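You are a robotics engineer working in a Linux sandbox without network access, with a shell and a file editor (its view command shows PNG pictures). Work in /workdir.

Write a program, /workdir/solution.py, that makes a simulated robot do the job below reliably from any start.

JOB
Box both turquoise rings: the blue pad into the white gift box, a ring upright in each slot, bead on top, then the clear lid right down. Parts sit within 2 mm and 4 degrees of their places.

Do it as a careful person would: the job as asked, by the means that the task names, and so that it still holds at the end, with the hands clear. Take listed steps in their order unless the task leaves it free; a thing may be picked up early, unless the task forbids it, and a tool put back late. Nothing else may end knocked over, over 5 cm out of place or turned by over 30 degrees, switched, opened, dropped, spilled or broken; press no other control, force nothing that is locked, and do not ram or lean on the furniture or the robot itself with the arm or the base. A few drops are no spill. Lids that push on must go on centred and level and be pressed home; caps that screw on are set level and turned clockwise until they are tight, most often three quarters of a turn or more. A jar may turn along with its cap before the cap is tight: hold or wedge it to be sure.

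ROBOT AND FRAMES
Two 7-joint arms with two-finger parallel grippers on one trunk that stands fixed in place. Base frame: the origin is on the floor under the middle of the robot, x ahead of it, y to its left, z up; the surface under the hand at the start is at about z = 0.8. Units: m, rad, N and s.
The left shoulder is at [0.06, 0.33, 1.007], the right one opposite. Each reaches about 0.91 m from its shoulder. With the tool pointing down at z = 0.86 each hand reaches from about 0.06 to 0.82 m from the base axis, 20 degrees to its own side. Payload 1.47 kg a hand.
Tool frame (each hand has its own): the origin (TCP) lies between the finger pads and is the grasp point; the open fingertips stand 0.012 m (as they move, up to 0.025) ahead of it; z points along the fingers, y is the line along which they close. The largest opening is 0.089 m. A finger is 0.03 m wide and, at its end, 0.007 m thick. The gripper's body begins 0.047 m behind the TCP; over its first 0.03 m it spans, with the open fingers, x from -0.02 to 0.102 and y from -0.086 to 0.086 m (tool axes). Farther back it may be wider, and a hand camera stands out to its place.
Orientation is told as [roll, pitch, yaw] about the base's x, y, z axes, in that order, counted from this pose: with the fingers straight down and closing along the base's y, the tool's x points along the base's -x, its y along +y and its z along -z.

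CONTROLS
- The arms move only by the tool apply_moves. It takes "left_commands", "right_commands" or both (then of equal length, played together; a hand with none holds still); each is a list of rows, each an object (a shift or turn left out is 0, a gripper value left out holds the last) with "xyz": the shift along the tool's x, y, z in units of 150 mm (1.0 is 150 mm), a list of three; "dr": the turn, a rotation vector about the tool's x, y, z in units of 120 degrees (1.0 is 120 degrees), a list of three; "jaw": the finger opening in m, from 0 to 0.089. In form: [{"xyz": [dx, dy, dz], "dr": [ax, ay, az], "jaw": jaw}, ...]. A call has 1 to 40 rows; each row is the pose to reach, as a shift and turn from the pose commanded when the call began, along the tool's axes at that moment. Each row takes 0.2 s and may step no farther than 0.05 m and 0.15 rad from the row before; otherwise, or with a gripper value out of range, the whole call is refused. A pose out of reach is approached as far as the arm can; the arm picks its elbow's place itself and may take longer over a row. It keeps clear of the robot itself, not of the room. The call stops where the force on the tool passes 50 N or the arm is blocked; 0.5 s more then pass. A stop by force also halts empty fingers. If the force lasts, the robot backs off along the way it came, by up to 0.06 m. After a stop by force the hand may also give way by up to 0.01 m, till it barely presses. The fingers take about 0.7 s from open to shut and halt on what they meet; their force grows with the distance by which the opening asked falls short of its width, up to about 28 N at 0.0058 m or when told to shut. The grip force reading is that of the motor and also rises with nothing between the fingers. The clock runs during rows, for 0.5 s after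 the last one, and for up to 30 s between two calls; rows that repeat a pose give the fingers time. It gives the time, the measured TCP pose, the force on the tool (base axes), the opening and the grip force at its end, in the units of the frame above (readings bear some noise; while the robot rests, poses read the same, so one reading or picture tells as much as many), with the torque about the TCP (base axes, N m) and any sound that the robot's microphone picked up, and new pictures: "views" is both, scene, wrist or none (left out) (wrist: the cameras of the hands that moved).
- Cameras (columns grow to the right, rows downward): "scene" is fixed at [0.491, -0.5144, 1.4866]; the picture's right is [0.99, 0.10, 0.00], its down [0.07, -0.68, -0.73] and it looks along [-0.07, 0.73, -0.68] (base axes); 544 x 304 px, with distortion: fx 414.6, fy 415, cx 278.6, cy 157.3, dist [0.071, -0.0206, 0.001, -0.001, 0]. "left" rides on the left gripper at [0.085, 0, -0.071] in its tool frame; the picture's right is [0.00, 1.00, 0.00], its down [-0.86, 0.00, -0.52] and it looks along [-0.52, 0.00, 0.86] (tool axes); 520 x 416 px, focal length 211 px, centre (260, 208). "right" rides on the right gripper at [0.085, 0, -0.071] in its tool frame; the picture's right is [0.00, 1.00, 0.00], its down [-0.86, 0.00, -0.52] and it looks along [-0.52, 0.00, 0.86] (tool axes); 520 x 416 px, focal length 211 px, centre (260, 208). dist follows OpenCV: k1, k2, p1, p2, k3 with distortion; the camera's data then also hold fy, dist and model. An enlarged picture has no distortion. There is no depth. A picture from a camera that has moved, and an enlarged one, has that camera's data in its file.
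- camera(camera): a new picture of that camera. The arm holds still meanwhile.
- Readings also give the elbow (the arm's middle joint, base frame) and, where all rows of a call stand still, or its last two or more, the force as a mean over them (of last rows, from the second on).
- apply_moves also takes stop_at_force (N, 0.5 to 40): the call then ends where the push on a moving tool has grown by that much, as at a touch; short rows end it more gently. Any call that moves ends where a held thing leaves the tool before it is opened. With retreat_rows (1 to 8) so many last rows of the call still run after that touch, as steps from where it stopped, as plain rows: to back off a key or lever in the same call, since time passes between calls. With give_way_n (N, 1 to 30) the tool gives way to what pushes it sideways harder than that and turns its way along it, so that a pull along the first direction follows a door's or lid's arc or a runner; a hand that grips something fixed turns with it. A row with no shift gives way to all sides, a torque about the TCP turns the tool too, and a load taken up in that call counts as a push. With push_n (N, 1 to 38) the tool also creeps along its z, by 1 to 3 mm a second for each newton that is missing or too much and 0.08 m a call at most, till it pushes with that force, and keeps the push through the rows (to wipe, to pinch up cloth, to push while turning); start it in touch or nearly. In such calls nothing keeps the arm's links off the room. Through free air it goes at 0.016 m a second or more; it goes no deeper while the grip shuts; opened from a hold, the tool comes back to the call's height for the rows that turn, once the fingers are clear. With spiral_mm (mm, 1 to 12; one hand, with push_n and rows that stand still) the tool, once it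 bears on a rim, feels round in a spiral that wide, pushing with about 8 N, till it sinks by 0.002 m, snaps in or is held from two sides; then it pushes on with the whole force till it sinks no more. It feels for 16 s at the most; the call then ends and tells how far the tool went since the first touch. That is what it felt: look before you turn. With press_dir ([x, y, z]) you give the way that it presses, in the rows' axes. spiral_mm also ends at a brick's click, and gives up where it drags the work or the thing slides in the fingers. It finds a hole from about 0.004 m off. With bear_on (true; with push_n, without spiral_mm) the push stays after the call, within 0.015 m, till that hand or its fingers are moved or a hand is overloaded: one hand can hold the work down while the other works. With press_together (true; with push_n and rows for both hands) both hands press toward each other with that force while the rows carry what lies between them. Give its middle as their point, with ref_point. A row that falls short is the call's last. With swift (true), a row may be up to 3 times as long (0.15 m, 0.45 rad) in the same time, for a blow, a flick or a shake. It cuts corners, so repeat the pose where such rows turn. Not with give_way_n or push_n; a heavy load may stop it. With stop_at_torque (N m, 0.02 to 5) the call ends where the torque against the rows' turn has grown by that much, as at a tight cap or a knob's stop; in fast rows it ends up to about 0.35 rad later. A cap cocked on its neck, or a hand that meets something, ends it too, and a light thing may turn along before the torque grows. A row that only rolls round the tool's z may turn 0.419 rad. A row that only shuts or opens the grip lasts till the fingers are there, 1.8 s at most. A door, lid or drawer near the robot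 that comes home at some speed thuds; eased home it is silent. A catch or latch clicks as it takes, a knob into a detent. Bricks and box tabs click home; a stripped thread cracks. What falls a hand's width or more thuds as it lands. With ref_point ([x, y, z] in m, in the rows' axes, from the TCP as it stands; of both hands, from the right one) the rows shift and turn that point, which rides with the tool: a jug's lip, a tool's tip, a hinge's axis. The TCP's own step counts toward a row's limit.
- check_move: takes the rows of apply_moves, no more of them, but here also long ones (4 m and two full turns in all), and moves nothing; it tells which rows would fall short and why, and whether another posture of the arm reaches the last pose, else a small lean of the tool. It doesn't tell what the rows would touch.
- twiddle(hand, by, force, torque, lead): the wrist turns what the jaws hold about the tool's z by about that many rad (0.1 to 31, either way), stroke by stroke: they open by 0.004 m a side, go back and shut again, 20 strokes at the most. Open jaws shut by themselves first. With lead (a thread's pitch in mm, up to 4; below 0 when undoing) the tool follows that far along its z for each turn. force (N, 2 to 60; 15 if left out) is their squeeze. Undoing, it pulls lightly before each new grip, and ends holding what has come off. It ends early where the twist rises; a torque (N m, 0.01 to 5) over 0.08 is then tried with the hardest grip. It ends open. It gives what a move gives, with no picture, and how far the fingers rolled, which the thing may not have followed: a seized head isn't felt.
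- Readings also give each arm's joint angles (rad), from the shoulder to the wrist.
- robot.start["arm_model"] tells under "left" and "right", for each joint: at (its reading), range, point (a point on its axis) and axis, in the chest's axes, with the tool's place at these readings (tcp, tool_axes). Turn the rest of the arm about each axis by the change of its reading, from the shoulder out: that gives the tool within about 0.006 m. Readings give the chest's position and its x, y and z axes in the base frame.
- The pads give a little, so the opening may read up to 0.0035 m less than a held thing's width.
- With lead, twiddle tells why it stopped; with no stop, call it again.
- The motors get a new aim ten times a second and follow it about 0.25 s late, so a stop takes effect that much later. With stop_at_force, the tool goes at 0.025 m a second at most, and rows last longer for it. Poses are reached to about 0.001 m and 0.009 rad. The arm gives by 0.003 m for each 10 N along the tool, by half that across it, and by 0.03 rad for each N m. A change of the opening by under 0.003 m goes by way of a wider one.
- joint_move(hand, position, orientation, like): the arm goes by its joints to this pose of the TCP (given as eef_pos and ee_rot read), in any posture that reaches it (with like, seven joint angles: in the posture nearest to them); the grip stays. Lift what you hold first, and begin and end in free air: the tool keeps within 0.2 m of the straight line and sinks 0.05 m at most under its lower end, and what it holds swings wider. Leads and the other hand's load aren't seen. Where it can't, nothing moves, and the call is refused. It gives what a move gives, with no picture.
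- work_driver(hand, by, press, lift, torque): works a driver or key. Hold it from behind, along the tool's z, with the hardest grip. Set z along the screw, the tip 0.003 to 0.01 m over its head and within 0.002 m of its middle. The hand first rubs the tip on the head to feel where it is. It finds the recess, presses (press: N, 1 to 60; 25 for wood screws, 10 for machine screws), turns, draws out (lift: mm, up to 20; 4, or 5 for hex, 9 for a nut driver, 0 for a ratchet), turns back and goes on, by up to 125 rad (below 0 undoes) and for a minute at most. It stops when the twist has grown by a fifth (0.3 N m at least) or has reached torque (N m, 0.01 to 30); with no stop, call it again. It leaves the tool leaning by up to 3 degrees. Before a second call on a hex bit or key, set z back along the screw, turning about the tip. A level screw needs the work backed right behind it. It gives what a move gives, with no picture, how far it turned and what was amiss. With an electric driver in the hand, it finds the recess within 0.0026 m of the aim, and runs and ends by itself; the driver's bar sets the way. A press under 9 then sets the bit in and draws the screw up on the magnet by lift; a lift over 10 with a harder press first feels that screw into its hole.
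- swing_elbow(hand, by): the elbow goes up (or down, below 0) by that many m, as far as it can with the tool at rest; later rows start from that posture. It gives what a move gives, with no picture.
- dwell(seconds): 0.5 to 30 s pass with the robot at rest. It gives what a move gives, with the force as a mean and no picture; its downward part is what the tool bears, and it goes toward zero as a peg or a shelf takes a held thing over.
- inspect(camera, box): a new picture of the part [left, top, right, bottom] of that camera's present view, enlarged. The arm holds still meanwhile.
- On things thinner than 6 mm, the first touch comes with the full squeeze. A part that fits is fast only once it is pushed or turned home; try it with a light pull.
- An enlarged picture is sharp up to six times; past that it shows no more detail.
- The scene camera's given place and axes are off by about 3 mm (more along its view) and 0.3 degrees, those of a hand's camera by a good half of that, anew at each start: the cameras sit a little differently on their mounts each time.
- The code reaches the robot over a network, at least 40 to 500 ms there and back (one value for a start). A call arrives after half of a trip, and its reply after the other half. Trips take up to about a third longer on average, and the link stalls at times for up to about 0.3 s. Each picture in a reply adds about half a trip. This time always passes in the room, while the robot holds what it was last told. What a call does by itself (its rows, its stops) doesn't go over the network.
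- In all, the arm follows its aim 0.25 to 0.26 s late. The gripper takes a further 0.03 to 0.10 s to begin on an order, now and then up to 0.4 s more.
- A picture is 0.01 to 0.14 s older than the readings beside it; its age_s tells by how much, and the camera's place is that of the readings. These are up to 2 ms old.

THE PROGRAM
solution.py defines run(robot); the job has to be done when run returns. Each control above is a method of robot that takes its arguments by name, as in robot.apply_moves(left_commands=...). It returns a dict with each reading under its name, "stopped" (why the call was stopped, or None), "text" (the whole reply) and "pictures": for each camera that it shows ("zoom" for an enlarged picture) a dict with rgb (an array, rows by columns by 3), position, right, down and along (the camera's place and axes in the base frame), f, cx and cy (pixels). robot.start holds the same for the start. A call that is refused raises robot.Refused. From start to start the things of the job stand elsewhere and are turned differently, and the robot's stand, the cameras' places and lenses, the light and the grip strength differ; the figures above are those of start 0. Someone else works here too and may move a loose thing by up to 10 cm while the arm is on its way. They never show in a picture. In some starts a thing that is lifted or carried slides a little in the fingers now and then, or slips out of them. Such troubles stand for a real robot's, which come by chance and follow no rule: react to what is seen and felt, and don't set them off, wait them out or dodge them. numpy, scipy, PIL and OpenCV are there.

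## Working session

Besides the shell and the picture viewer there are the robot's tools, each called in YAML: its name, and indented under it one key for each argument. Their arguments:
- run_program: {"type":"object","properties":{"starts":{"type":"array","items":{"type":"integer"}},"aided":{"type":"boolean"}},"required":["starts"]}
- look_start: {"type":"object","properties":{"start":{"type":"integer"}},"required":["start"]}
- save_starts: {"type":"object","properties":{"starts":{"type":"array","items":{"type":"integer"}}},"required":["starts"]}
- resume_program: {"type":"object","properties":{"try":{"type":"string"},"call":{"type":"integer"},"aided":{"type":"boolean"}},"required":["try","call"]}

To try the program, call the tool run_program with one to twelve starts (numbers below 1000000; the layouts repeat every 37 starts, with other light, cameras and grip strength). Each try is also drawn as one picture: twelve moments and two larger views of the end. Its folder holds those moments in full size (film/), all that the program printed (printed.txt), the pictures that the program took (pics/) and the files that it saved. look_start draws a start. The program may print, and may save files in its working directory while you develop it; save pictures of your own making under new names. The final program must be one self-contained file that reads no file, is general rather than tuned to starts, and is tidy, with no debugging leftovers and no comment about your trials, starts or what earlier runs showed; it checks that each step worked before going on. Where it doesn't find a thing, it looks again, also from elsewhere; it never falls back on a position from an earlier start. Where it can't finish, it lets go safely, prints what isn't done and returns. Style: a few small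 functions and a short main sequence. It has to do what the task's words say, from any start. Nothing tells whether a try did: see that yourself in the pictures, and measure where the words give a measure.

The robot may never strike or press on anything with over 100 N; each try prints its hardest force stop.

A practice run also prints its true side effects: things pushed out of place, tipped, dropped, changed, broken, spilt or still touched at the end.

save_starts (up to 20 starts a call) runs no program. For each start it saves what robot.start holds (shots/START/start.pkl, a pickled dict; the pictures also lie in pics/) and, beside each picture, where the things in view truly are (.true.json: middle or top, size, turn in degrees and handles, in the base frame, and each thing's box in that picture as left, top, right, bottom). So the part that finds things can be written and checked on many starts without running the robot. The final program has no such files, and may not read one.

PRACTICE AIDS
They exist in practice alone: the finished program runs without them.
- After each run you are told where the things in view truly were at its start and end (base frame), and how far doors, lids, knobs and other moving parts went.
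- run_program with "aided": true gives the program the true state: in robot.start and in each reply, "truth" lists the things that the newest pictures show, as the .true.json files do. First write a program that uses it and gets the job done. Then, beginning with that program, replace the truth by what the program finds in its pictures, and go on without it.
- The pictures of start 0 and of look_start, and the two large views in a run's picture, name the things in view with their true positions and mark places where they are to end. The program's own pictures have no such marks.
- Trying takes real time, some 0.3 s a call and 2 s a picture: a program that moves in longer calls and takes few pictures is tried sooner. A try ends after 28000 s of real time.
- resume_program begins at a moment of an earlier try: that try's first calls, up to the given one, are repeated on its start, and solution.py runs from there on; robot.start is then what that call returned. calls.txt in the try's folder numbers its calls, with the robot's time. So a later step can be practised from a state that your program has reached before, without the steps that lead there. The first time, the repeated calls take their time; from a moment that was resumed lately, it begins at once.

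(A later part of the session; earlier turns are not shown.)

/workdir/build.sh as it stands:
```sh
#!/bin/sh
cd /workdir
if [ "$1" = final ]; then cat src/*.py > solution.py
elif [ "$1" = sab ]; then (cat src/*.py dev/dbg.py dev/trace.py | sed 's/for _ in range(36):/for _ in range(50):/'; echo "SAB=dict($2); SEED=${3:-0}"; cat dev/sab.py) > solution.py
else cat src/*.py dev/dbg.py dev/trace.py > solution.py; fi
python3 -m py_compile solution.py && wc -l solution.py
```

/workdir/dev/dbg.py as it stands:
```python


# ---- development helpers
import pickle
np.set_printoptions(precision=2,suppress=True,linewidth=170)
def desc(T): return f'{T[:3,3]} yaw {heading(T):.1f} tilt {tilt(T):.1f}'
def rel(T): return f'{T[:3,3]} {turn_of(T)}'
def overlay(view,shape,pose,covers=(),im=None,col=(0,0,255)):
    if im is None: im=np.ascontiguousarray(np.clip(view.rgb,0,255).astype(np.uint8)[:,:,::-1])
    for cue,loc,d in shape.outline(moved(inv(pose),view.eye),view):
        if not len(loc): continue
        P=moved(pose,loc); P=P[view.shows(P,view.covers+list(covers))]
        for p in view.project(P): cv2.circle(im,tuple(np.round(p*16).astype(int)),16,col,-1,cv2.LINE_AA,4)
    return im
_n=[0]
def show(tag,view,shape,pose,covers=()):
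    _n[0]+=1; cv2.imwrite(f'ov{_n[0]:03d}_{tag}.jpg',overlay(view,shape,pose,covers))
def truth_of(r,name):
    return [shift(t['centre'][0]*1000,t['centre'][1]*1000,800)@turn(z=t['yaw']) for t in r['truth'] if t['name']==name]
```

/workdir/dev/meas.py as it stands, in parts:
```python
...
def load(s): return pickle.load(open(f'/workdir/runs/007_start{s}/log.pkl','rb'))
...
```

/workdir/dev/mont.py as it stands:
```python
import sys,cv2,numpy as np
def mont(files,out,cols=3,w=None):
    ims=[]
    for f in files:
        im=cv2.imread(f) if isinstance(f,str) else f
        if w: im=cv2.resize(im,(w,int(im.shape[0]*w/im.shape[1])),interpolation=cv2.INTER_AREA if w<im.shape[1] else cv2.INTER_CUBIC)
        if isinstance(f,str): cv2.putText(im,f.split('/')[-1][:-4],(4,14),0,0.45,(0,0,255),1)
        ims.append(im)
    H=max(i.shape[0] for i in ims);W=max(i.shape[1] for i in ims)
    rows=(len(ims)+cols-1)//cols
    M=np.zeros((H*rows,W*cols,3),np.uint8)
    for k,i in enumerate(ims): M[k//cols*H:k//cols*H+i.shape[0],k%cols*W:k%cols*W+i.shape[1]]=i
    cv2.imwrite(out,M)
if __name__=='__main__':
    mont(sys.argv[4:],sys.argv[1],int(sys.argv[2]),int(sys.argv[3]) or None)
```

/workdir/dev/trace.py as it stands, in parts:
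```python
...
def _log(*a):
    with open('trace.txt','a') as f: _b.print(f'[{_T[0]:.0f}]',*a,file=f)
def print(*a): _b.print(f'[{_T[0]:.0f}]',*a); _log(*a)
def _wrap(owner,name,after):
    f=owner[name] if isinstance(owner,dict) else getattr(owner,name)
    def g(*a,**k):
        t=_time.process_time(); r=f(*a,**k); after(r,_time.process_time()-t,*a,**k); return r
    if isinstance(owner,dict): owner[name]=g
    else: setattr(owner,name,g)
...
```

```bash
cd /workdir; sh dev/sum2.sh runs/032_start135 runs/032_start55 runs/032_start134 runs/032_start144| cut -c1-330; awk -F'[][]' '$2>215 && $2<1110' runs/032_start135/trace.txt | grep -v -E "settle|fit (pad|box|lid)" | cut -c1-170 | head -90
```

```text
== runs/032_start135
[111] pad>box r w45 gc0 l3/3: hand(-0.2 -0.1 -4.4|-0 -0 0 q0.99)
[166] first>None r w15 gc21 l18/19: hand(0.1 -0.6 0.1|0 -1 -3 q0.8) s1.6
[240] first>ring holder r w15 gc27 l51/30: s6.9 s6.7 s6.8 s6.8 [343]ring would not go into its place; s1.5
[423] second>pad r w11 gc0 l4/5: s2.1
[506] first>ring holder r w15 gc23 l51/30: s6.0 s6.6 s7.0 s5.4 [628]ring would not go into its place;
[725] first>ring holder r w15 gc23 l51/30: s6.6 s6.1 s6.9 s5.9 [828]ring would not go into its place; s2.0
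[930] first>None l w19.6 gc16 l0/0: s0.1
[990] first>ring holder r w15 gc23 l51/30: s1.6
[1053] first>pad r w11 gc0 l4/4: s2.0
[1136] lid>box r w58 gc0 l4/3: [1206] Both rings are boxed.
== runs/032_start55
[102] pad>box l w45 gc8 l12/12:
[152] first>pad l w11 gc0 l10/9: s2.0
[202] second>pad l w11 gc0 l14/15: hand(0.2 1.1 0.2|4 0 0 q0.91) NS(-0.2 0.4 0.6|-0 0 -5)
[282] second>pad l w15 gc19 l25/24: hand(-0.1 1.1 -1.7|-0 1 2 q0.87) s1.4 NS(-0.4 -0.3 0.2|-0 -0 -5)
[338] first>pad l w15 gc19 l15/15: hand(-0.9 -0.2 -0.1|0 4 4 q0.97) s2.1
[431] lid>box r w58 gc0 l23/23: hand(-0.5 0.0 -0.0|0 -0 0 q0.69) s0.6 [502] Both rings are boxed.
== runs/032_start134
[85] pad>box r w45 gc0 l4/4: s1.1
[133] first>pad r w11 gc0 l0/0: s2.3 NS(-0.3 0.2 0.6|7 1 5)
[181] first>pad r w11 gc0 l6/0: hand(-0.1 -0.8 -0.1|-4 0 -11 q0.9) s13.6 s13.1 s2.1
[280] second>pad l w11 gc0 l0/0: s2.2
[361] lid>box r w58 gc0 l0/0: s1.7 [418] Both rings are boxed.
== runs/032_start144
[82] pad>box l w45 gc0 l0/0: DROP [103]d has slipped out of the fingers;
[145] pad>box l w45 gc0 l0/0: DROP [169]d has slipped out of the fingers;
[219] pad>box l w45 gc0 l19/3:
[311] first>pad l w11 gc0 l0/0: s2.3
[396] second>pad l w11 gc0 l0/0: hand(0.9 -0.1 0.8|0 0 0 q0.89) s2.6
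[498] lid>box l w58 gc0 l4/4: hand(0.9 0.1 -8.7|-0 -2 -0 q0.92) s1.9 [579] Both rings are boxed.
[217]    feel [-0.68  0.12 -0.43] F [ 0.5 -0.1 -0.5] 
[224]    feel [-0.28  0.12  1.57] F [ 0.2 -0.1  1.3] stop
[240]   fit ring [560.29  34.34 802.78] yaw 30.6 tilt 81.0 [566.71  23.45 804.78] q 0.76 1.1s
[240] ROUTE first ring right to ring holder cost 86.0 w 15 gc 27 open 23 ['(tw93 ln51 st560)', '(tw53 ln30 st413)'] 0.1s
[255]    feel [0.09 0.17 0.12] F [-0.6  0.2 -0.3] 
[257]    feel [0.09 0.07 0.42] F [0.  0.2 0.1] 
[258]  took first ring 15.299999999999999
[268]   in hand [-0.13 -0.07  0.02] [ 0.03  0.06 -0.03] q 0.84 open 15.299999999999999
[268]   fit holder [560.04 -45.86 800.24] yaw 69.6 tilt 0.0 q 0.81 1 c0.64 1.0s ov26
[275]    feel [ 0.32 -0.06  0.41] F [ 0.3  0.4 -0.3] 
[279]    feel [0.12 0.54 6.91] F [-0.3 -0.3  0.9] stop
[285]   in hand [-0.04 -0.06  0.  ] [ 0.01  0.04 -0.03] q 0.82 open 15.299999999999999
[285]   fit holder [559.61 -45.76 800.26] yaw 69.6 tilt 0.0 q 0.88 1 c0.62 0.7s ov28
[292]    feel [0.11 0.23 0.4 ] F [ 0.7 -0.7  0.5] 
[295]    feel [0.21 0.33 6.7 ] F [-0.4  0.9 -0.2] stop
[300]   in hand [ 0.01 -0.07  0.02] [ 0.02  0.07 -0.02] q 0.84 open 15.299999999999999
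[300]   fit holder [559.68 -45.67 800.24] yaw 69.6 tilt 0.0 q 0.79 1 c0.65 0.8s ov30
[307]    feel [ 0.07 -1.   -0.66] F [-0.4  0.5  0.2] 
[319]    feel [0.27 0.3  6.84] F [0.1 0.5 0.9] stop
[325]   in hand [-0.03 -0.07 -0.02] [ 0.02  0.08 -0.02] q 0.84 open 15.299999999999999
[325]   fit holder [559.73 -45.51 800.24] yaw 69.7 tilt 0.0 q 0.79 1 c0.64 1.1s ov32
[332]    feel [-0.67  0.17  0.13] F [ 0.   0.  -0.5] 
[343]    feel [0.13 0.07 6.83] F [0.6 0.2 0.2] stop
[343] Trouble: the first ring would not go into its place
[358]    feel [ 0.03 -0.14 -0.49] F [ 1.2  0.2 -0.1] 
[365]    feel [ 0.03 -0.34  1.51] F [0.2 0.1 0.8] stop
[382] SEATED pad [-0.01  0.09  0.09] [0.23 0.23 0.08]
[402]   fit ring [509.81  70.71 809.84] yaw 19.6 tilt 0.0 [509.81  70.71 822.64] q 0.96 1.5s
[423] ROUTE second ring right to pad cost 4.2 w 11 gc 0.0 open 19 ['(tw22 ln4 st510)', '(tw30 ln5 st579)'] 0.1s
[437]    feel [ 0.55 -0.27 -0.76] F [ 0.4 -0.6 -0.5] 
[439]    feel [ 0.25 -0.07 -0.76] F [ 1.2 -0.2 -0.2] 
[441]  took second ring 10.9
[448]   in hand [-0.11  0.07 -0.22] [-0.05 -0.05 -0.03] q 0.88 open 10.9
[454]    feel [-0.71  1.18  0.31] F [ 0.2 -0.7  0.7] 
[463]    feel [-0.11  0.08  2.11] F [-0.2  0.1  0.8] stop
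[477]   fit ring [674.02 -66.45 822.37] yaw 169.8 tilt 0.0 [674.02 -66.45 835.17] q 0.93 1.4s
[477] SEATED second ring [0.15 0.17 0.33] [-0.01 -0.   -2.73]
[498]   fit ring [560.13  34.15 803.22] yaw 29.9 tilt 81.0 [566.43  23.19 805.22] q 0.9 1.4s
[506] ROUTE first ring right to ring holder cost 104.0 w 15 gc 23 open 23 ['(tw94 ln51 st558)', '(tw50 ln30 st432)'] 0.2s
[520]    feel [-0.31 -0.06  0.78] F [ 0.1 -0.2  0.1] 
[522]    feel [-0.01 -0.16  0.68] F [ 0.  -0.7 -0.2] 
[524]  took first ring 15.2
[533]   in hand [-0.11 -0.15 -0.19] [ 0.09  0.3  -1.1 ] q 0.8 open 15.2
[533]   fit holder [560.46 -45.81 800.25] yaw 69.6 tilt 0.0 q 0.82 1 c0.65 1.0s ov48
[544]    feel [ 0.45 -0.26  0.1 ] F [-0.1 -0.2  0.4] 
[556]    feel [ 0.15 -0.06  6.  ] F [-0.1 -0.6 -0.8] stop
[562]   in hand [-0.01 -0.04 -0.04] [ 0.02  0.03 -0.02] q 0.83 open 15.2
[562]   fit holder [558.78 -44.97 800.28] yaw 69.3 tilt 0.0 q 0.8 1 c0.63 0.7s ov50
[568]    feel [-0.42  0.09  0.54] F [ 0.6  0.8 -0.7] 
[581]    feel [-0.12 -0.01  6.64] F [-1.1 -0.2 -0.1] stop
[587]   in hand [-0.08 -0.09 -0.07] [ 0.19  0.39 -0.43] q 0.83 open 15.2
[587]   fit holder [559.13 -45.24 800.24] yaw 69.4 tilt 0.0 q 0.78 1 c0.66 0.9s ov52
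[598]    feel [0.03 0.18 0.5 ] F [0.  0.4 0.2] 
[601]    feel [0.03 0.28 7.  ] F [-0.1  0.5  1.3] stop
[606]   in hand [-0.09 -0.05 -0.03] [ 0.26  0.36 -0.05] q 0.82 open 15.2
[606]   fit holder [558.95 -45.08 800.27] yaw 69.2 tilt 0.0 q 0.81 1 c0.63 1.0s ov54
[618]    feel [ 0.03 -0.44 -0.56] F [ 0.  -0.2  1.1] 
[628]    feel [0.43 0.16 5.44] F [-0.2 -0.2 -0.8] stop
[628] Trouble: the first ring would not go into its place
[642]    feel [ 0.4  0.2 -0.3] F [-0.1 -0.7 -0.8] 
[653]    feel [0.3 0.7 1.2] F [-1.1 -1.   3.4] 
[669] SEATED pad [ 0.43 -0.48 -0.46] [ 0.04 -0.04 -0.05]
[681]   fit ring [674.02 -66.69 822.26] yaw 170.1 tilt 0.0 [674.02 -66.69 835.06] q 0.92 1.3s
[681] SEATED second ring [0.2  0.23 0.39] [-0.01 -0.   -2.38]
[702]   fit ring [560.18  34.49 803.07] yaw 28.4 tilt 81.0 [566.19  23.37 805.06] q 0.9 1.7s
[725] ROUTE first ring right to ring holder cost 123.9 w 15 gc 23 open 23 ['(tw95 ln51 st552)', '(tw50 ln30 st432)'] 0.1s
[738]    feel [-0.25 -0.29  0.45] F [ 0.2 -0.2  0.1] 
[740]    feel [-0.25 -0.29 -0.05] F [-0.3 -0.3 -0.1] 
[742]  took first ring 15.0
[751]   in hand [-0.19 -0.1  -0.06] [ 0.13  0.45 -0.97] q 0.81 open 15.0
[751]   fit holder [557.95 -44.93 800.27] yaw 69.0 tilt 0.0 q 0.81 1 c0.63 1.0s ov65
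[762]    feel [ 0.21 -0.01  0.  ] F [ 0.2 -0.1 -0.2] 
[765]    feel [ 0.61 -0.01  6.6 ] F [-0.3 -0.3 -0.6] stop
[771]   in hand [-0.02 -0.01 -0.04] [ 0.04  0.04 -0.01] q 0.8 open 15.0
[771]   fit holder [557.96 -44.95 800.28] yaw 68.9 tilt 0.0 q 0.83 1 c0.62 0.7s ov67
[778]    feel [ 0.53 -0.19 -0.02] F [ 0.9  0.  -0.3] 
[786]    feel [0.23 0.41 6.08] F [0.3 0.4 0.9] stop
[791]   in hand [-0.01 -0.04 -0.01] [ 0.03  0.03 -0.01] q 0.82 open 15.0
[791]   fit holder [558.13 -44.67 800.26] yaw 69.1 tilt 0.0 q 0.85 1 c0.66 0.7s ov69
[798]    feel [ 0.04 -0.74 -0.31] F [ 0.   0.8 -0.4] 
[811]    feel [-0.06 -0.14  6.89] F [-0.9  0.2  1.1] stop
[816]   in hand [-0.03 -0.01 -0.03] [ 0.06  0.07 -0.01] q 0.81 open 15.0
[816]   fit holder [556.76 -44.56 800.28] yaw 68.9 tilt 0.0 q 0.79 1 c0.60 0.7s ov71
[823]    feel [-0.02  1.06  0.16] F [-0.9  0.6  0. ] 
[828]    feel [0.08 0.36 5.86] F [-0.6  0.2  0.4] stop
[828] Trouble: the first ring would not go into its place
[843]    feel [-0.07 -0.23 -0.49] F [-0.1 -0.2  0.1] 
[850]    feel [ 0.03 -0.13  2.01] F [-0.3 -0.2  0.9] stop
[866] SEATED pad [ 0.03 -0.08 -0.3 ] [0.28 0.11 0.16]
[878]   fit ring [674.06 -66.73 822.11] yaw -6.3 tilt 0.0 [674.06 -66.73 834.91] q 0.88 1.2s
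```

```bash
cd /workdir; awk -F'[][]' '$2>880 && $2<1060' runs/032_start135/trace.txt | grep -v -E "settle|fit (pad|box|lid)" | cut -c1-170; ls runs/032_start135/ov*held* | tr '\n' ' ' | sed 's#runs/032_start135/##g'; d=runs/032_start135; python3 dev/mont.py view/a.png 3 500 $d/ov025* $d/ov047* $d/ov064* $(ls $d/ov*held* | tail -3 | head -1) $d/ov023* $d/ov024*
```

```text
[899]   fit ring [560.42  34.37 803.27] yaw 27.2 tilt 81.0 [566.21  23.13 805.27] q 0.87 1.1s
[930] ROUTE first ring left to None cost 101.1 w 19.6 gc 16 open 27.6 ['(tw147 ln0 st501)', '(tw116 ln0 st561)'] 2.4s
[943]    feel [ 0.85 -0.27 -0.14] F [ 0.3 -0.9 -0.2] 
[945]    feel [ 0.75 -0.37  0.06] F [0.5 0.  0.7] stop
[948]  took first ring 19.599999999999998
[955]   in hand [-0.05 -0.02  0.2 ] [-0.   -0.09 -0.  ] q 0.96 open 19.599999999999998
[962]    feel [ 0.23  0.2  -0.14] F [ 0.1  1.1 -0.1] 
[965]    feel [ 0.63 -0.    1.56] F [-1.4  0.2  2.9] 
[980]   fit ring [625.6   33.63 803.14] yaw -0.3 tilt 81.0 [625.53  20.98 805.14] q 0.91 1.1s
[990] ROUTE first ring right to ring holder cost 84.1 w 15 gc 23 open 23 ['(tw121 ln51 st510)', '(tw51 ln30 st432)'] 0.1s
[1004]    feel [0.22 0.71 0.68] F [0.2 0.9 0.3] 
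[1006]    feel [0.22 0.51 0.58] F [-0.3 -0.4  0.5] 
[1013]  took first ring 15.100000000000001
[1024]   in hand [-0.02 -0.11  0.13] [ 0.    0.01 -0.01] q 0.81 open 15.100000000000001
[1024]   fit holder [556.96 -44.46 800.25] yaw 69.0 tilt 0.0 q 0.83 1 c0.65 0.7s ov86
[1030]    feel [-0.59 -0.43  0.15] F [ 0.2 -0.5 -0.1] 
[1038]    feel [0.01 0.27 1.65] F [ 0.5 -0.4  0.8] stop
[1053]   fit ring [576.15 -51.44 816.17] yaw 67.4 tilt 0.0 [576.15 -51.44 828.97] q 0.97 1.1s
[1053] ROUTE first ring right to pad cost 18.9 w 11 gc 0.0 open 19 ['(tw141 ln4 st537)', '(tw32 ln4 st590)'] 0.7s
ov016_held.jpg ov021_held.jpg ov025_held.jpg ov027_held.jpg ov029_held.jpg ov031_held.jpg ov039_held.jpg ov047_held.jpg ov049_held.jpg ov051_held.jpg ov053_held.jpg ov064_held.jpg ov066_held.jpg ov068_held.jpg ov070_held.jpg ov081_held.jpg ov085_held.jpg ov090_held.jpg ov100_held.jpg 
```

View /workdir/view/a.png

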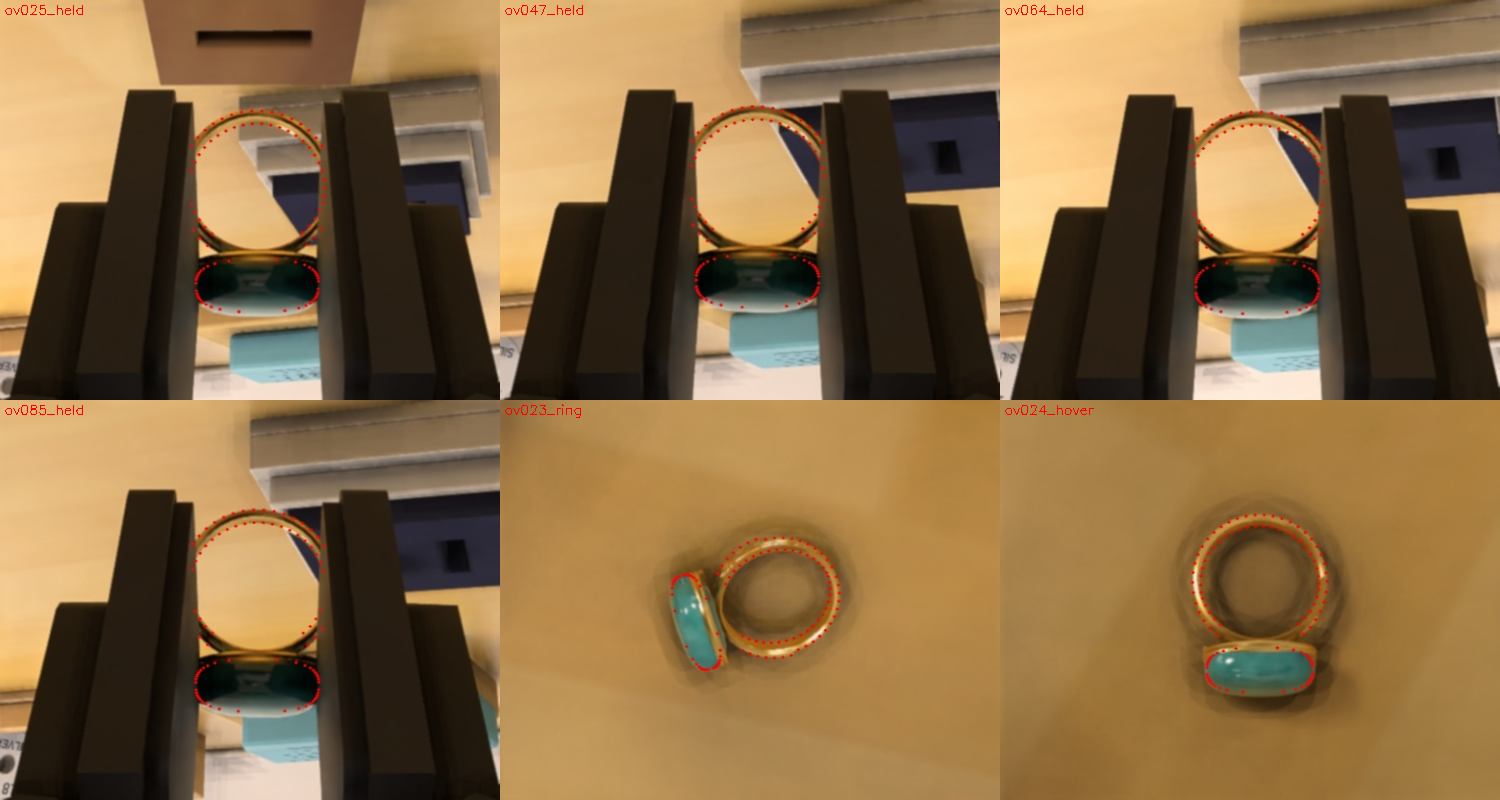

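```bash
cd /workdir; sed -i 's/^RING_TRIES = .*/RING_TRIES = [(0, y) for y in (0, 0, 1.2, -1.2, 2.6, -2.6)]/' src/f_steps.py; grep -n "_TRIES =" src/f_steps.py; cat >> dev/trace.py <<'E'
_wrap(G,'insert',lambda r,dt,arm,seat,aside=(0,0):_log('   insert',r,'aside',aside,'drop',seat.drop,'w',arm.load.width))
E
./build.sh; python3 - <<'E'
import glob,json,re
for f in sorted(glob.glob('shots/*/pics/*scene*.true.json')+glob.glob('shots/*/*scene*.true.json')):
    t=json.load(open(f)); t=t if isinstance(t,list) else t.get('things',t)
    z=[x['centre'][2] for x in t if isinstance(x,dict) and x.get('name')=='turquoise ring']
    if any(v<.81 for v in z): print(f.split('/')[1],z,end='; ')
E
```

```text
6:RING_TRIES = [(0, y) for y in (0, 0, 1.2, -1.2, 2.6, -2.6)]
7:BLOCK_TRIES = [(0, 0)] * 3 + list(product((0.6, -0.6), repeat=2))
1661 solution.py
22 [0.813, 0.804]; 24 [0.813, 0.804]; 9 [0.804, 0.82]; 
```

run_program:
  starts: [135,172,209,246,170,207]

```text
start 135: the program ran to its end; ended at 1277 s after 675 calls; force stops 0; side effects: none; picture: runs/033_start135/film.png
truly, at the start (base frame, m): gift box middle [0.675, -0.056, 0.809], turned -97.0 degrees; slotted pad middle [0.576, 0.105, 0.81], turned 77.0 degrees; turquoise ring middle [0.51, 0.071, 0.813], turned -161.0 degrees; turquoise ring middle [0.609, -0.027, 0.804], turned -82.0 degrees; clear lid middle [0.505, -0.192, 0.817], turned 27.0 degrees; side nippers middle [0.526, -0.394, 0.806], turned 92.0 degrees; ring holder middle [0.561, -0.046, 0.809], turned -110.0 degrees; side nippers handle middle [0.564, -0.399, 0.806], turned to 25.0 degrees (shut 25.0, open 0.0); drying cloth middle [0.601, 0.253, 0.801]; lamp shade middle [0.667, -0.493, 1.149], turned to 0.0 degrees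 (shut -40.0, open 40.0)
truly, at the end (base frame, m): gift box middle [0.676, -0.054, 0.809], turned -96.0 degrees; slotted pad middle [0.676, -0.054, 0.814], turned -6.0 degrees; turquoise ring middle [0.675, -0.064, 0.826], turned 172.0 degrees; turquoise ring middle [0.678, -0.043, 0.826], turned 174.0 degrees; clear lid middle [0.677, -0.054, 0.829], turned 84.0 degrees; side nippers middle [0.526, -0.394, 0.806], turned 92.0 degrees; side nippers handle middle [0.564, -0.399, 0.806], turned to 25.0 degrees (shut 25.0, open 0.0); drying cloth middle [0.601, 0.253, 0.801]; lamp shade middle [0.667, -0.493, 1.149], turned to 0.0 degrees (shut -40.0, open 40.0); ring holder middle [0.559, -0.042, 0.809], turned -118.0 degrees; crimping pliers middle [0.598, -0.588, 0.805], turned 10.0 degrees; round-nose pliers handle middle [0.724, -0.4, 0.806], turned to 18.3 degrees (shut 18.0, open 0.0)
truly, parts that move: side nippers handle turns from 25 (shut) to 0 (open) degrees: 25 at the start, 25 to 25 on the way, 25 at the end; lamp shade turns from -40 (shut) to 40 (open) degrees: 0 at the start, 0 to 0 on the way, 0 at the end; round-nose pliers handle turns from 18 (shut) to 0 (open) degrees: 18.3 at the start, 18.3 to 18.3 on the way, 18.3 at the end
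[138] Trouble: the pad has slipped out of the fingers
[214] Trouble: the pad has slipped out of the fingers
[662] Trouble: the first ring would not go into its place
[840] Trouble: no way to take hold of the first ring
[1277] Both rings are boxed.

start 172: the program ran to its end; ended at 694 s after 400 calls; force stops 0; side effects: none; picture: runs/033_start172/film.png
truly, at the start (base frame, m): gift box middle [0.675, -0.056, 0.809], turned -97.0 degrees; slotted pad middle [0.576, 0.105, 0.81], turned 77.0 degrees; turquoise ring middle [0.51, 0.071, 0.813], turned -161.0 degrees; turquoise ring middle [0.609, -0.026, 0.804], turned -82.0 degrees; clear lid middle [0.505, -0.192, 0.817], turned 27.0 degrees; drying cloth middle [0.601, 0.253, 0.801]; ring holder middle [0.561, -0.046, 0.809], turned -110.0 degrees; side nippers middle [0.527, -0.394, 0.806], turned 92.0 degrees; side nippers handle middle [0.564, -0.399, 0.806], turned to 25.0 degrees (shut 25.0, open 0.0)
truly, at the end (base frame, m): gift box middle [0.676, -0.054, 0.809], turned -104.0 degrees; slotted pad middle [0.675, -0.054, 0.814], turned -14.0 degrees; turquoise ring middle [0.672, -0.064, 0.826], turned 166.0 degrees; turquoise ring middle [0.678, -0.044, 0.826], turned -14.0 degrees; clear lid middle [0.676, -0.054, 0.829], turned -14.0 degrees; side nippers middle [0.527, -0.394, 0.806], turned 92.0 degrees; side nippers handle middle [0.564, -0.399, 0.806], turned to 25.0 degrees (shut 25.0, open 0.0); drying cloth middle [0.601, 0.253, 0.801]; lamp shade middle [0.667, -0.493, 1.149], turned to 0.0 degrees (shut -40.0, open 40.0); ring holder middle [0.561, -0.046, 0.809], turned -113.0 degrees; crimping pliers middle [0.598, -0.588, 0.805], turned 10.0 degrees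; round-nose pliers handle middle [0.724, -0.399, 0.806], turned to 18.3 degrees (shut 18.0, open 0.0)
truly, parts that move: side nippers handle turns from 25 (shut) to 0 (open) degrees: 25 at the start, 25 to 25 on the way, 25 at the end; round-nose pliers handle turns from 18 (shut) to 0 (open) degrees: 18.3 at the start, 18.3 to 18.3 on the way, 18.3 at the end; lamp shade turns from -40 (shut) to 40 (open) degrees: 0 at the start, 0 to 0 on the way, 0 at the end; flat-nose pliers handle turns from 13 (shut) to 0 (open) degrees: 13.4 at the start, 13.4 to 13.4 on the way, 13.4 at the end
[236] Trouble: no way to take hold of the first ring
[694] Both rings are boxed.

start 209: the program ran to its end; ended at 504 s after 321 calls; force stops 0; side effects: none; picture: runs/033_start209/film.png
truly, at the start (base frame, m): gift box middle [0.675, -0.056, 0.809], turned -97.0 degrees; slotted pad middle [0.576, 0.105, 0.81], turned 77.0 degrees; turquoise ring middle [0.51, 0.071, 0.813], turned -161.0 degrees; turquoise ring middle [0.609, -0.027, 0.804], turned -82.0 degrees; clear lid middle [0.505, -0.192, 0.817], turned 27.0 degrees; ring holder middle [0.561, -0.046, 0.809], turned -110.0 degrees; side nippers middle [0.526, -0.394, 0.806], turned 92.0 degrees; side nippers handle middle [0.564, -0.399, 0.806], turned to 25.0 degrees (shut 25.0, open 0.0); drying cloth middle [0.601, 0.253, 0.801]
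truly, at the end (base frame, m): gift box middle [0.676, -0.057, 0.809], turned -97.0 degrees; slotted pad middle [0.676, -0.057, 0.814], turned -7.0 degrees; turquoise ring middle [0.676, -0.047, 0.826], turned 173.0 degrees; turquoise ring middle [0.674, -0.067, 0.826], turned -7.0 degrees; clear lid middle [0.676, -0.056, 0.829], turned -7.0 degrees; side nippers middle [0.526, -0.394, 0.806], turned 92.0 degrees; side nippers handle middle [0.564, -0.399, 0.806], turned to 25.0 degrees (shut 25.0, open 0.0); drying cloth middle [0.601, 0.253, 0.801]; ring holder middle [0.56, -0.046, 0.809], turned -110.0 degrees; crimping pliers middle [0.598, -0.588, 0.805], turned 10.0 degrees; round-nose pliers handle middle [0.724, -0.4, 0.806], turned to 18.3 degrees (shut 18.0, open 0.0)
truly, parts that move: side nippers handle turns from 25 (shut) to 0 (open) degrees: 25 at the start, 25 to 25 on the way, 25 at the end; round-nose pliers handle turns from 18 (shut) to 0 (open) degrees: 18.3 at the start, 18.3 to 18.3 on the way, 18.3 at the end; flat-nose pliers handle turns from 13 (shut) to 0 (open) degrees: 13.4 at the start, 13.4 to 13.4 on the way, 13.4 at the end
[504] Both rings are boxed.

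start 246: the program ran to its end; ended at 631 s after 367 calls; force stops 0; side effects: none; picture: runs/033_start246/film.png
truly, at the start (base frame, m): gift box middle [0.675, -0.056, 0.809], turned -97.0 degrees; slotted pad middle [0.576, 0.105, 0.81], turned 77.0 degrees; turquoise ring middle [0.51, 0.071, 0.813], turned -161.0 degrees; turquoise ring middle [0.609, -0.027, 0.804], turned -82.0 degrees; clear lid middle [0.505, -0.192, 0.817], turned 27.0 degrees; drying cloth middle [0.601, 0.253, 0.801]; ring holder middle [0.561, -0.046, 0.809], turned -110.0 degrees; side nippers middle [0.526, -0.394, 0.806], turned 92.0 degrees; side nippers handle middle [0.564, -0.399, 0.806], turned to 25.0 degrees (shut 25.0, open 0.0)
truly, at the end (base frame, m): gift box middle [0.677, -0.056, 0.809], turned -98.0 degrees; slotted pad middle [0.676, -0.056, 0.814], turned -8.0 degrees; turquoise ring middle [0.678, -0.046, 0.826], turned 171.0 degrees; turquoise ring middle [0.674, -0.066, 0.826], turned -9.0 degrees; clear lid middle [0.677, -0.056, 0.829], turned 82.0 degrees; side nippers middle [0.526, -0.394, 0.806], turned 92.0 degrees; side nippers handle middle [0.564, -0.399, 0.806], turned to 25.0 degrees (shut 25.0, open 0.0); drying cloth middle [0.601, 0.253, 0.801]; ring holder middle [0.559, -0.046, 0.809], turned -111.0 degrees; crimping pliers middle [0.598, -0.588, 0.805], turned 10.0 degrees
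truly, parts that move: side nippers handle turns from 25 (shut) to 0 (open) degrees: 25 at the start, 25 to 25 on the way, 25 at the end; round-nose pliers handle turns from 18 (shut) to 0 (open) degrees: 18.3 at the start, 18.3 to 18.3 on the way, 18.3 at the end
[631] Both rings are boxed.

start 170: the program ran to its end; ended at 371 s after 227 calls; force stops 0; side effects: none; picture: runs/033_start170/film.png
truly, at the start (base frame, m): gift box middle [0.676, 0.061, 0.809], turned 27.0 degrees; slotted pad middle [0.566, 0.106, 0.81], turned 40.0 degrees; turquoise ring middle [0.458, 0.037, 0.813], turned 65.0 degrees; turquoise ring middle [0.631, 0.019, 0.804], turned -177.0 degrees; clear lid middle [0.449, -0.091, 0.817], turned -64.0 degrees; ring holder middle [0.552, -0.064, 0.809], turned -75.0 degrees; drying cloth middle [0.551, 0.253, 0.801]; side nippers middle [0.476, -0.394, 0.806], turned 92.0 degrees; side nippers handle middle [0.514, -0.399, 0.806], turned to 25.0 degrees (shut 25.0, open 0.0)
truly, at the end (base frame, m): gift box middle [0.676, 0.058, 0.809], turned 25.0 degrees; slotted pad middle [0.676, 0.058, 0.814], turned 115.0 degrees; turquoise ring middle [0.685, 0.063, 0.826], turned 114.0 degrees; turquoise ring middle [0.666, 0.053, 0.826], turned -66.0 degrees; clear lid middle [0.676, 0.058, 0.829], turned 25.0 degrees; side nippers middle [0.476, -0.394, 0.806], turned 92.0 degrees; side nippers handle middle [0.514, -0.399, 0.806], turned to 25.0 degrees (shut 25.0, open 0.0); drying cloth middle [0.551, 0.253, 0.801]; ring holder middle [0.552, -0.064, 0.809], turned -75.0 degrees; round-nose pliers handle middle [0.674, -0.4, 0.806], turned to 18.3 degrees (shut 18.0, open 0.0); round-nose pliers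 middle [0.704, -0.374, 0.805], turned -32.0 degrees; flat-nose pliers middle [0.689, -0.482, 0.805], turned -6.0 degrees; crimping pliers handle middle [0.546, -0.618, 0.805], turned to 15.8 degrees (shut 16.0, open 0.0)
truly, parts that move: side nippers handle turns from 25 (shut) to 0 (open) degrees: 25 at the start, 25 to 25 on the way, 25 at the end; round-nose pliers handle turns from 18 (shut) to 0 (open) degrees: 18.3 at the start, 18.3 to 18.3 on the way, 18.3 at the end; crimping pliers handle turns from 16 (shut) to 0 (open) degrees: 15.8 at the start, 15.8 to 15.8 on the way, 15.8 at the end
[371] Both rings are boxed.

start 207: the program ran to its end; ended at 419 s after 283 calls; force stops 0; side effects: none; picture: runs/033_start207/film.png
truly, at the start (base frame, m): gift box middle [0.676, 0.061, 0.809], turned 27.0 degrees; slotted pad middle [0.566, 0.106, 0.81], turned 40.0 degrees; turquoise ring middle [0.458, 0.037, 0.813], turned 65.0 degrees; turquoise ring middle [0.631, 0.019, 0.804], turned -177.0 degrees; clear lid middle [0.449, -0.091, 0.817], turned -64.0 degrees; ring holder middle [0.552, -0.064, 0.809], turned -75.0 degrees; drying cloth middle [0.551, 0.253, 0.801]; lamp shade middle [0.617, -0.493, 1.149], turned to 0.0 degrees (shut -40.0, open 40.0); side nippers middle [0.476, -0.394, 0.806], turned 92.0 degrees
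truly, at the end (base frame, m): gift box middle [0.679, 0.06, 0.809], turned 26.0 degrees; slotted pad middle [0.679, 0.06, 0.814], turned 116.0 degrees; turquoise ring middle [0.689, 0.065, 0.826], turned 116.0 degrees; turquoise ring middle [0.67, 0.055, 0.826], turned -63.0 degrees; clear lid middle [0.679, 0.061, 0.829], turned -64.0 degrees; side nippers middle [0.476, -0.394, 0.806], turned 92.0 degrees; side nippers handle middle [0.514, -0.399, 0.806], turned to 25.0 degrees (shut 25.0, open 0.0); drying cloth middle [0.551, 0.253, 0.801]; ring holder middle [0.552, -0.064, 0.809], turned -75.0 degrees; round-nose pliers handle middle [0.674, -0.4, 0.806], turned to 18.3 degrees (shut 18.0, open 0.0); round-nose pliers middle [0.704, -0.374, 0.805], turned -32.0 degrees; flat-nose pliers middle [0.689, -0.482, 0.805], turned -6.0 degrees; crimping pliers handle middle [0.546, -0.618, 0.805], turned to 15.8 degrees (shut 16.0, open 0.0)
truly, parts that move: lamp shade turns from -40 (shut) to 40 (open) degrees: 0 at the start, 0 to 0 on the way, 0 at the end; side nippers handle turns from 25 (shut) to 0 (open) degrees: 25 at the start, 25 to 25 on the way, 25 at the end; round-nose pliers handle turns from 18 (shut) to 0 (open) degrees: 18.3 at the start, 18.3 to 18.3 on the way, 18.3 at the end; crimping pliers handle turns from 16 (shut) to 0 (open) degrees: 15.8 at the start, 15.8 to 15.8 on the way, 15.8 at the end
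[419] Both rings are boxed.
```

```bash
cd /workdir; sh dev/sum2.sh runs/033_* | grep -v -E "lid>|pad>box" | cut -c1-260; for s in 135 172 209 246 170 207; do echo $s $(grep " insert" runs/033_start$s/trace.txt | grep -E "w (15|19)" | sed -E 's/ +insert / /; s/aside \(0, //; s/\) drop / d/; s/True/T/; s/False/F/; s/ w / w/' | tr '\n' ' '); done; grep -h -B3 -A1 "no way" runs/033_start172/trace.txt runs/033_start135/trace.txt | cut -c1-200
```

```text
== runs/033_start135
[349] first>None r w15 gc21 l8/8: s1.5
[413] first>ring holder r w15 gc23 l51/30: s3.2
[509] first>pad l w11 gc6 l3/50: hand(0.1 -0.5 -2.1|-3 -0 -2 q0.91) s11.0 s12.1 s13.3 s12.2 s8.8 s13.0 [662]ring would not go into its place; s9.8
[755] second>pad r w11 gc0 l4/4: s2.0 [840]y to take hold of the first ring; NS(-0.2 -0.6 0.1|-0 0 -4)
[870] second>pad r w11 gc0 l4/4: hand(-0.1 0.2 -0.2|2 0 5 q0.92) s2.2
[976] first>ring holder l w15 gc23 l51/30: s4.5 s6.8 s6.3 s4.2 s2.2
[1126] first>pad r w11 gc3 l5/4: s2.5
== runs/033_start170
[148] first>pad r w15 gc23 l51/30:
[217] second>pad l w11 gc0 l10/9: s2.8
== runs/033_start172
[151] first>None r w15 gc21 l8/8: s1.3 [236]y to take hold of the first ring;
[300] second>pad r w11 gc0 l5/4: s1.7
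[393] first>ring holder r w15 gc23 l51/30:
[456] first>pad r w11 gc0 l4/4: hand(-0.4 0.5 0.3|3 0 6 q0.9) s13.0 s12.8 s12.6 s3.1
== runs/033_start207
[134] first>pad r w15 gc23 l51/30:
[212] second>pad l w11 gc0 l5/4: s2.5
== runs/033_start209
[135] first>None r w15 gc21 l3/4: s2.0
[189] first>ring holder r w15 gc27 l50/30: s6.7 s7.3 s7.0
[287] first>pad r w11 gc0 l5/4: s1.8
[344] second>pad r w11 gc0 l5/4: s1.4
== runs/033_start246
[189] first>None l w15 gc21 l8/8: s1.6
[254] first>ring holder l w15 gc23 l51/30: s5.8 s6.1 s6.9
[403] first>pad r w11 gc0 l4/5: s2.6
[459] second>pad r w11 gc0 l5/5: s2.6
135 [398] T 0 d0.0 w15 [470] T 0 d5.5 w15 [1026] F 0 d5.5 w15 [1050] F 0 d5.5 w15 [1068] F 1.2 d5.5 w15 [1086] F -1.2 d5.5 w15 [1103] T 2.6 d5.5 w15
172 [221] T 0 d0.0 w15 [441] T 0 d5.5 w15
209 [176] T 0 d0.0 w15 [222] F 0 d5.5 w15 [236] F 0 d5.5 w15 [255] F 1.2 d5.5 w15 [274] T -1.2 d5.5 w15
246 [239] T 0 d0.0 w15 [309] F 0 d5.5 w15 [328] F 0 d5.5 w15 [348] F 1.2 d5.5 w15 [378] T -1.2 d5.5 w15
170 [195] T 0 d2.5 w15
207 [189] T 0 d2.5 w15
[221]    feel [-0.75  0.15  1.33] F [-0.1 -1.   0.1] stop
[221]    insert True aside (0, 0) drop 0.0 w 15
[236]   fit ring [559.5   34.97 802.49] yaw 20.8 tilt 69.3 [565.23  24.46 807.02] q 0.8 1.4s
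[236] Trouble: no way to take hold of the first ring
[256]   fit box [675.96 -54.98 800.27] yaw 82.4 tilt 0.0 q 0.92 2 c0.77 0.1s ov20
--
[830]   fit ring False False q 0.0 0.0s
[840]   fit ring [ 551.9  -110.23  815.98] yaw -139.6 tilt 127.2 [ 554.48 -100.37  808.23] q 0.67 1.1s
[840]   fit ring False False q 0.0 0.0s
[840] Trouble: no way to take hold of the first ring
[856]   fit box [675.73 -54.33 800.26] yaw 84.1 tilt 0.0 q 0.78 2 c0.85 0.7s ov77
```

```bash
cd /workdir; ./build.sh final; cp -r src dev/src_033; diff runs/031_start122/solution.py solution.py; awk 'length>100' solution.py | wc -l; grep -c -E "truth|pickle|imwrite|open\(" solution.py
```

```text
1570 solution.py
771a772,773
>             if end == "stopped" and self.load and not self.holds(self.load.width):
>                 raise Trouble(f"the {self.load.part.name} has slipped out of the fingers")
773c775
<                 raise Trouble(f"the {self.side} hand met something or lost its load")
---
>                 raise Trouble(f"the {self.side} hand met something")
1319c1321
< RING_TRIES = [(0, y) for y in (0, 0, 1, -1)]
---
> RING_TRIES = [(0, y) for y in (0, 0, 1.2, -1.2, 2.6, -2.6)]
0
0
```

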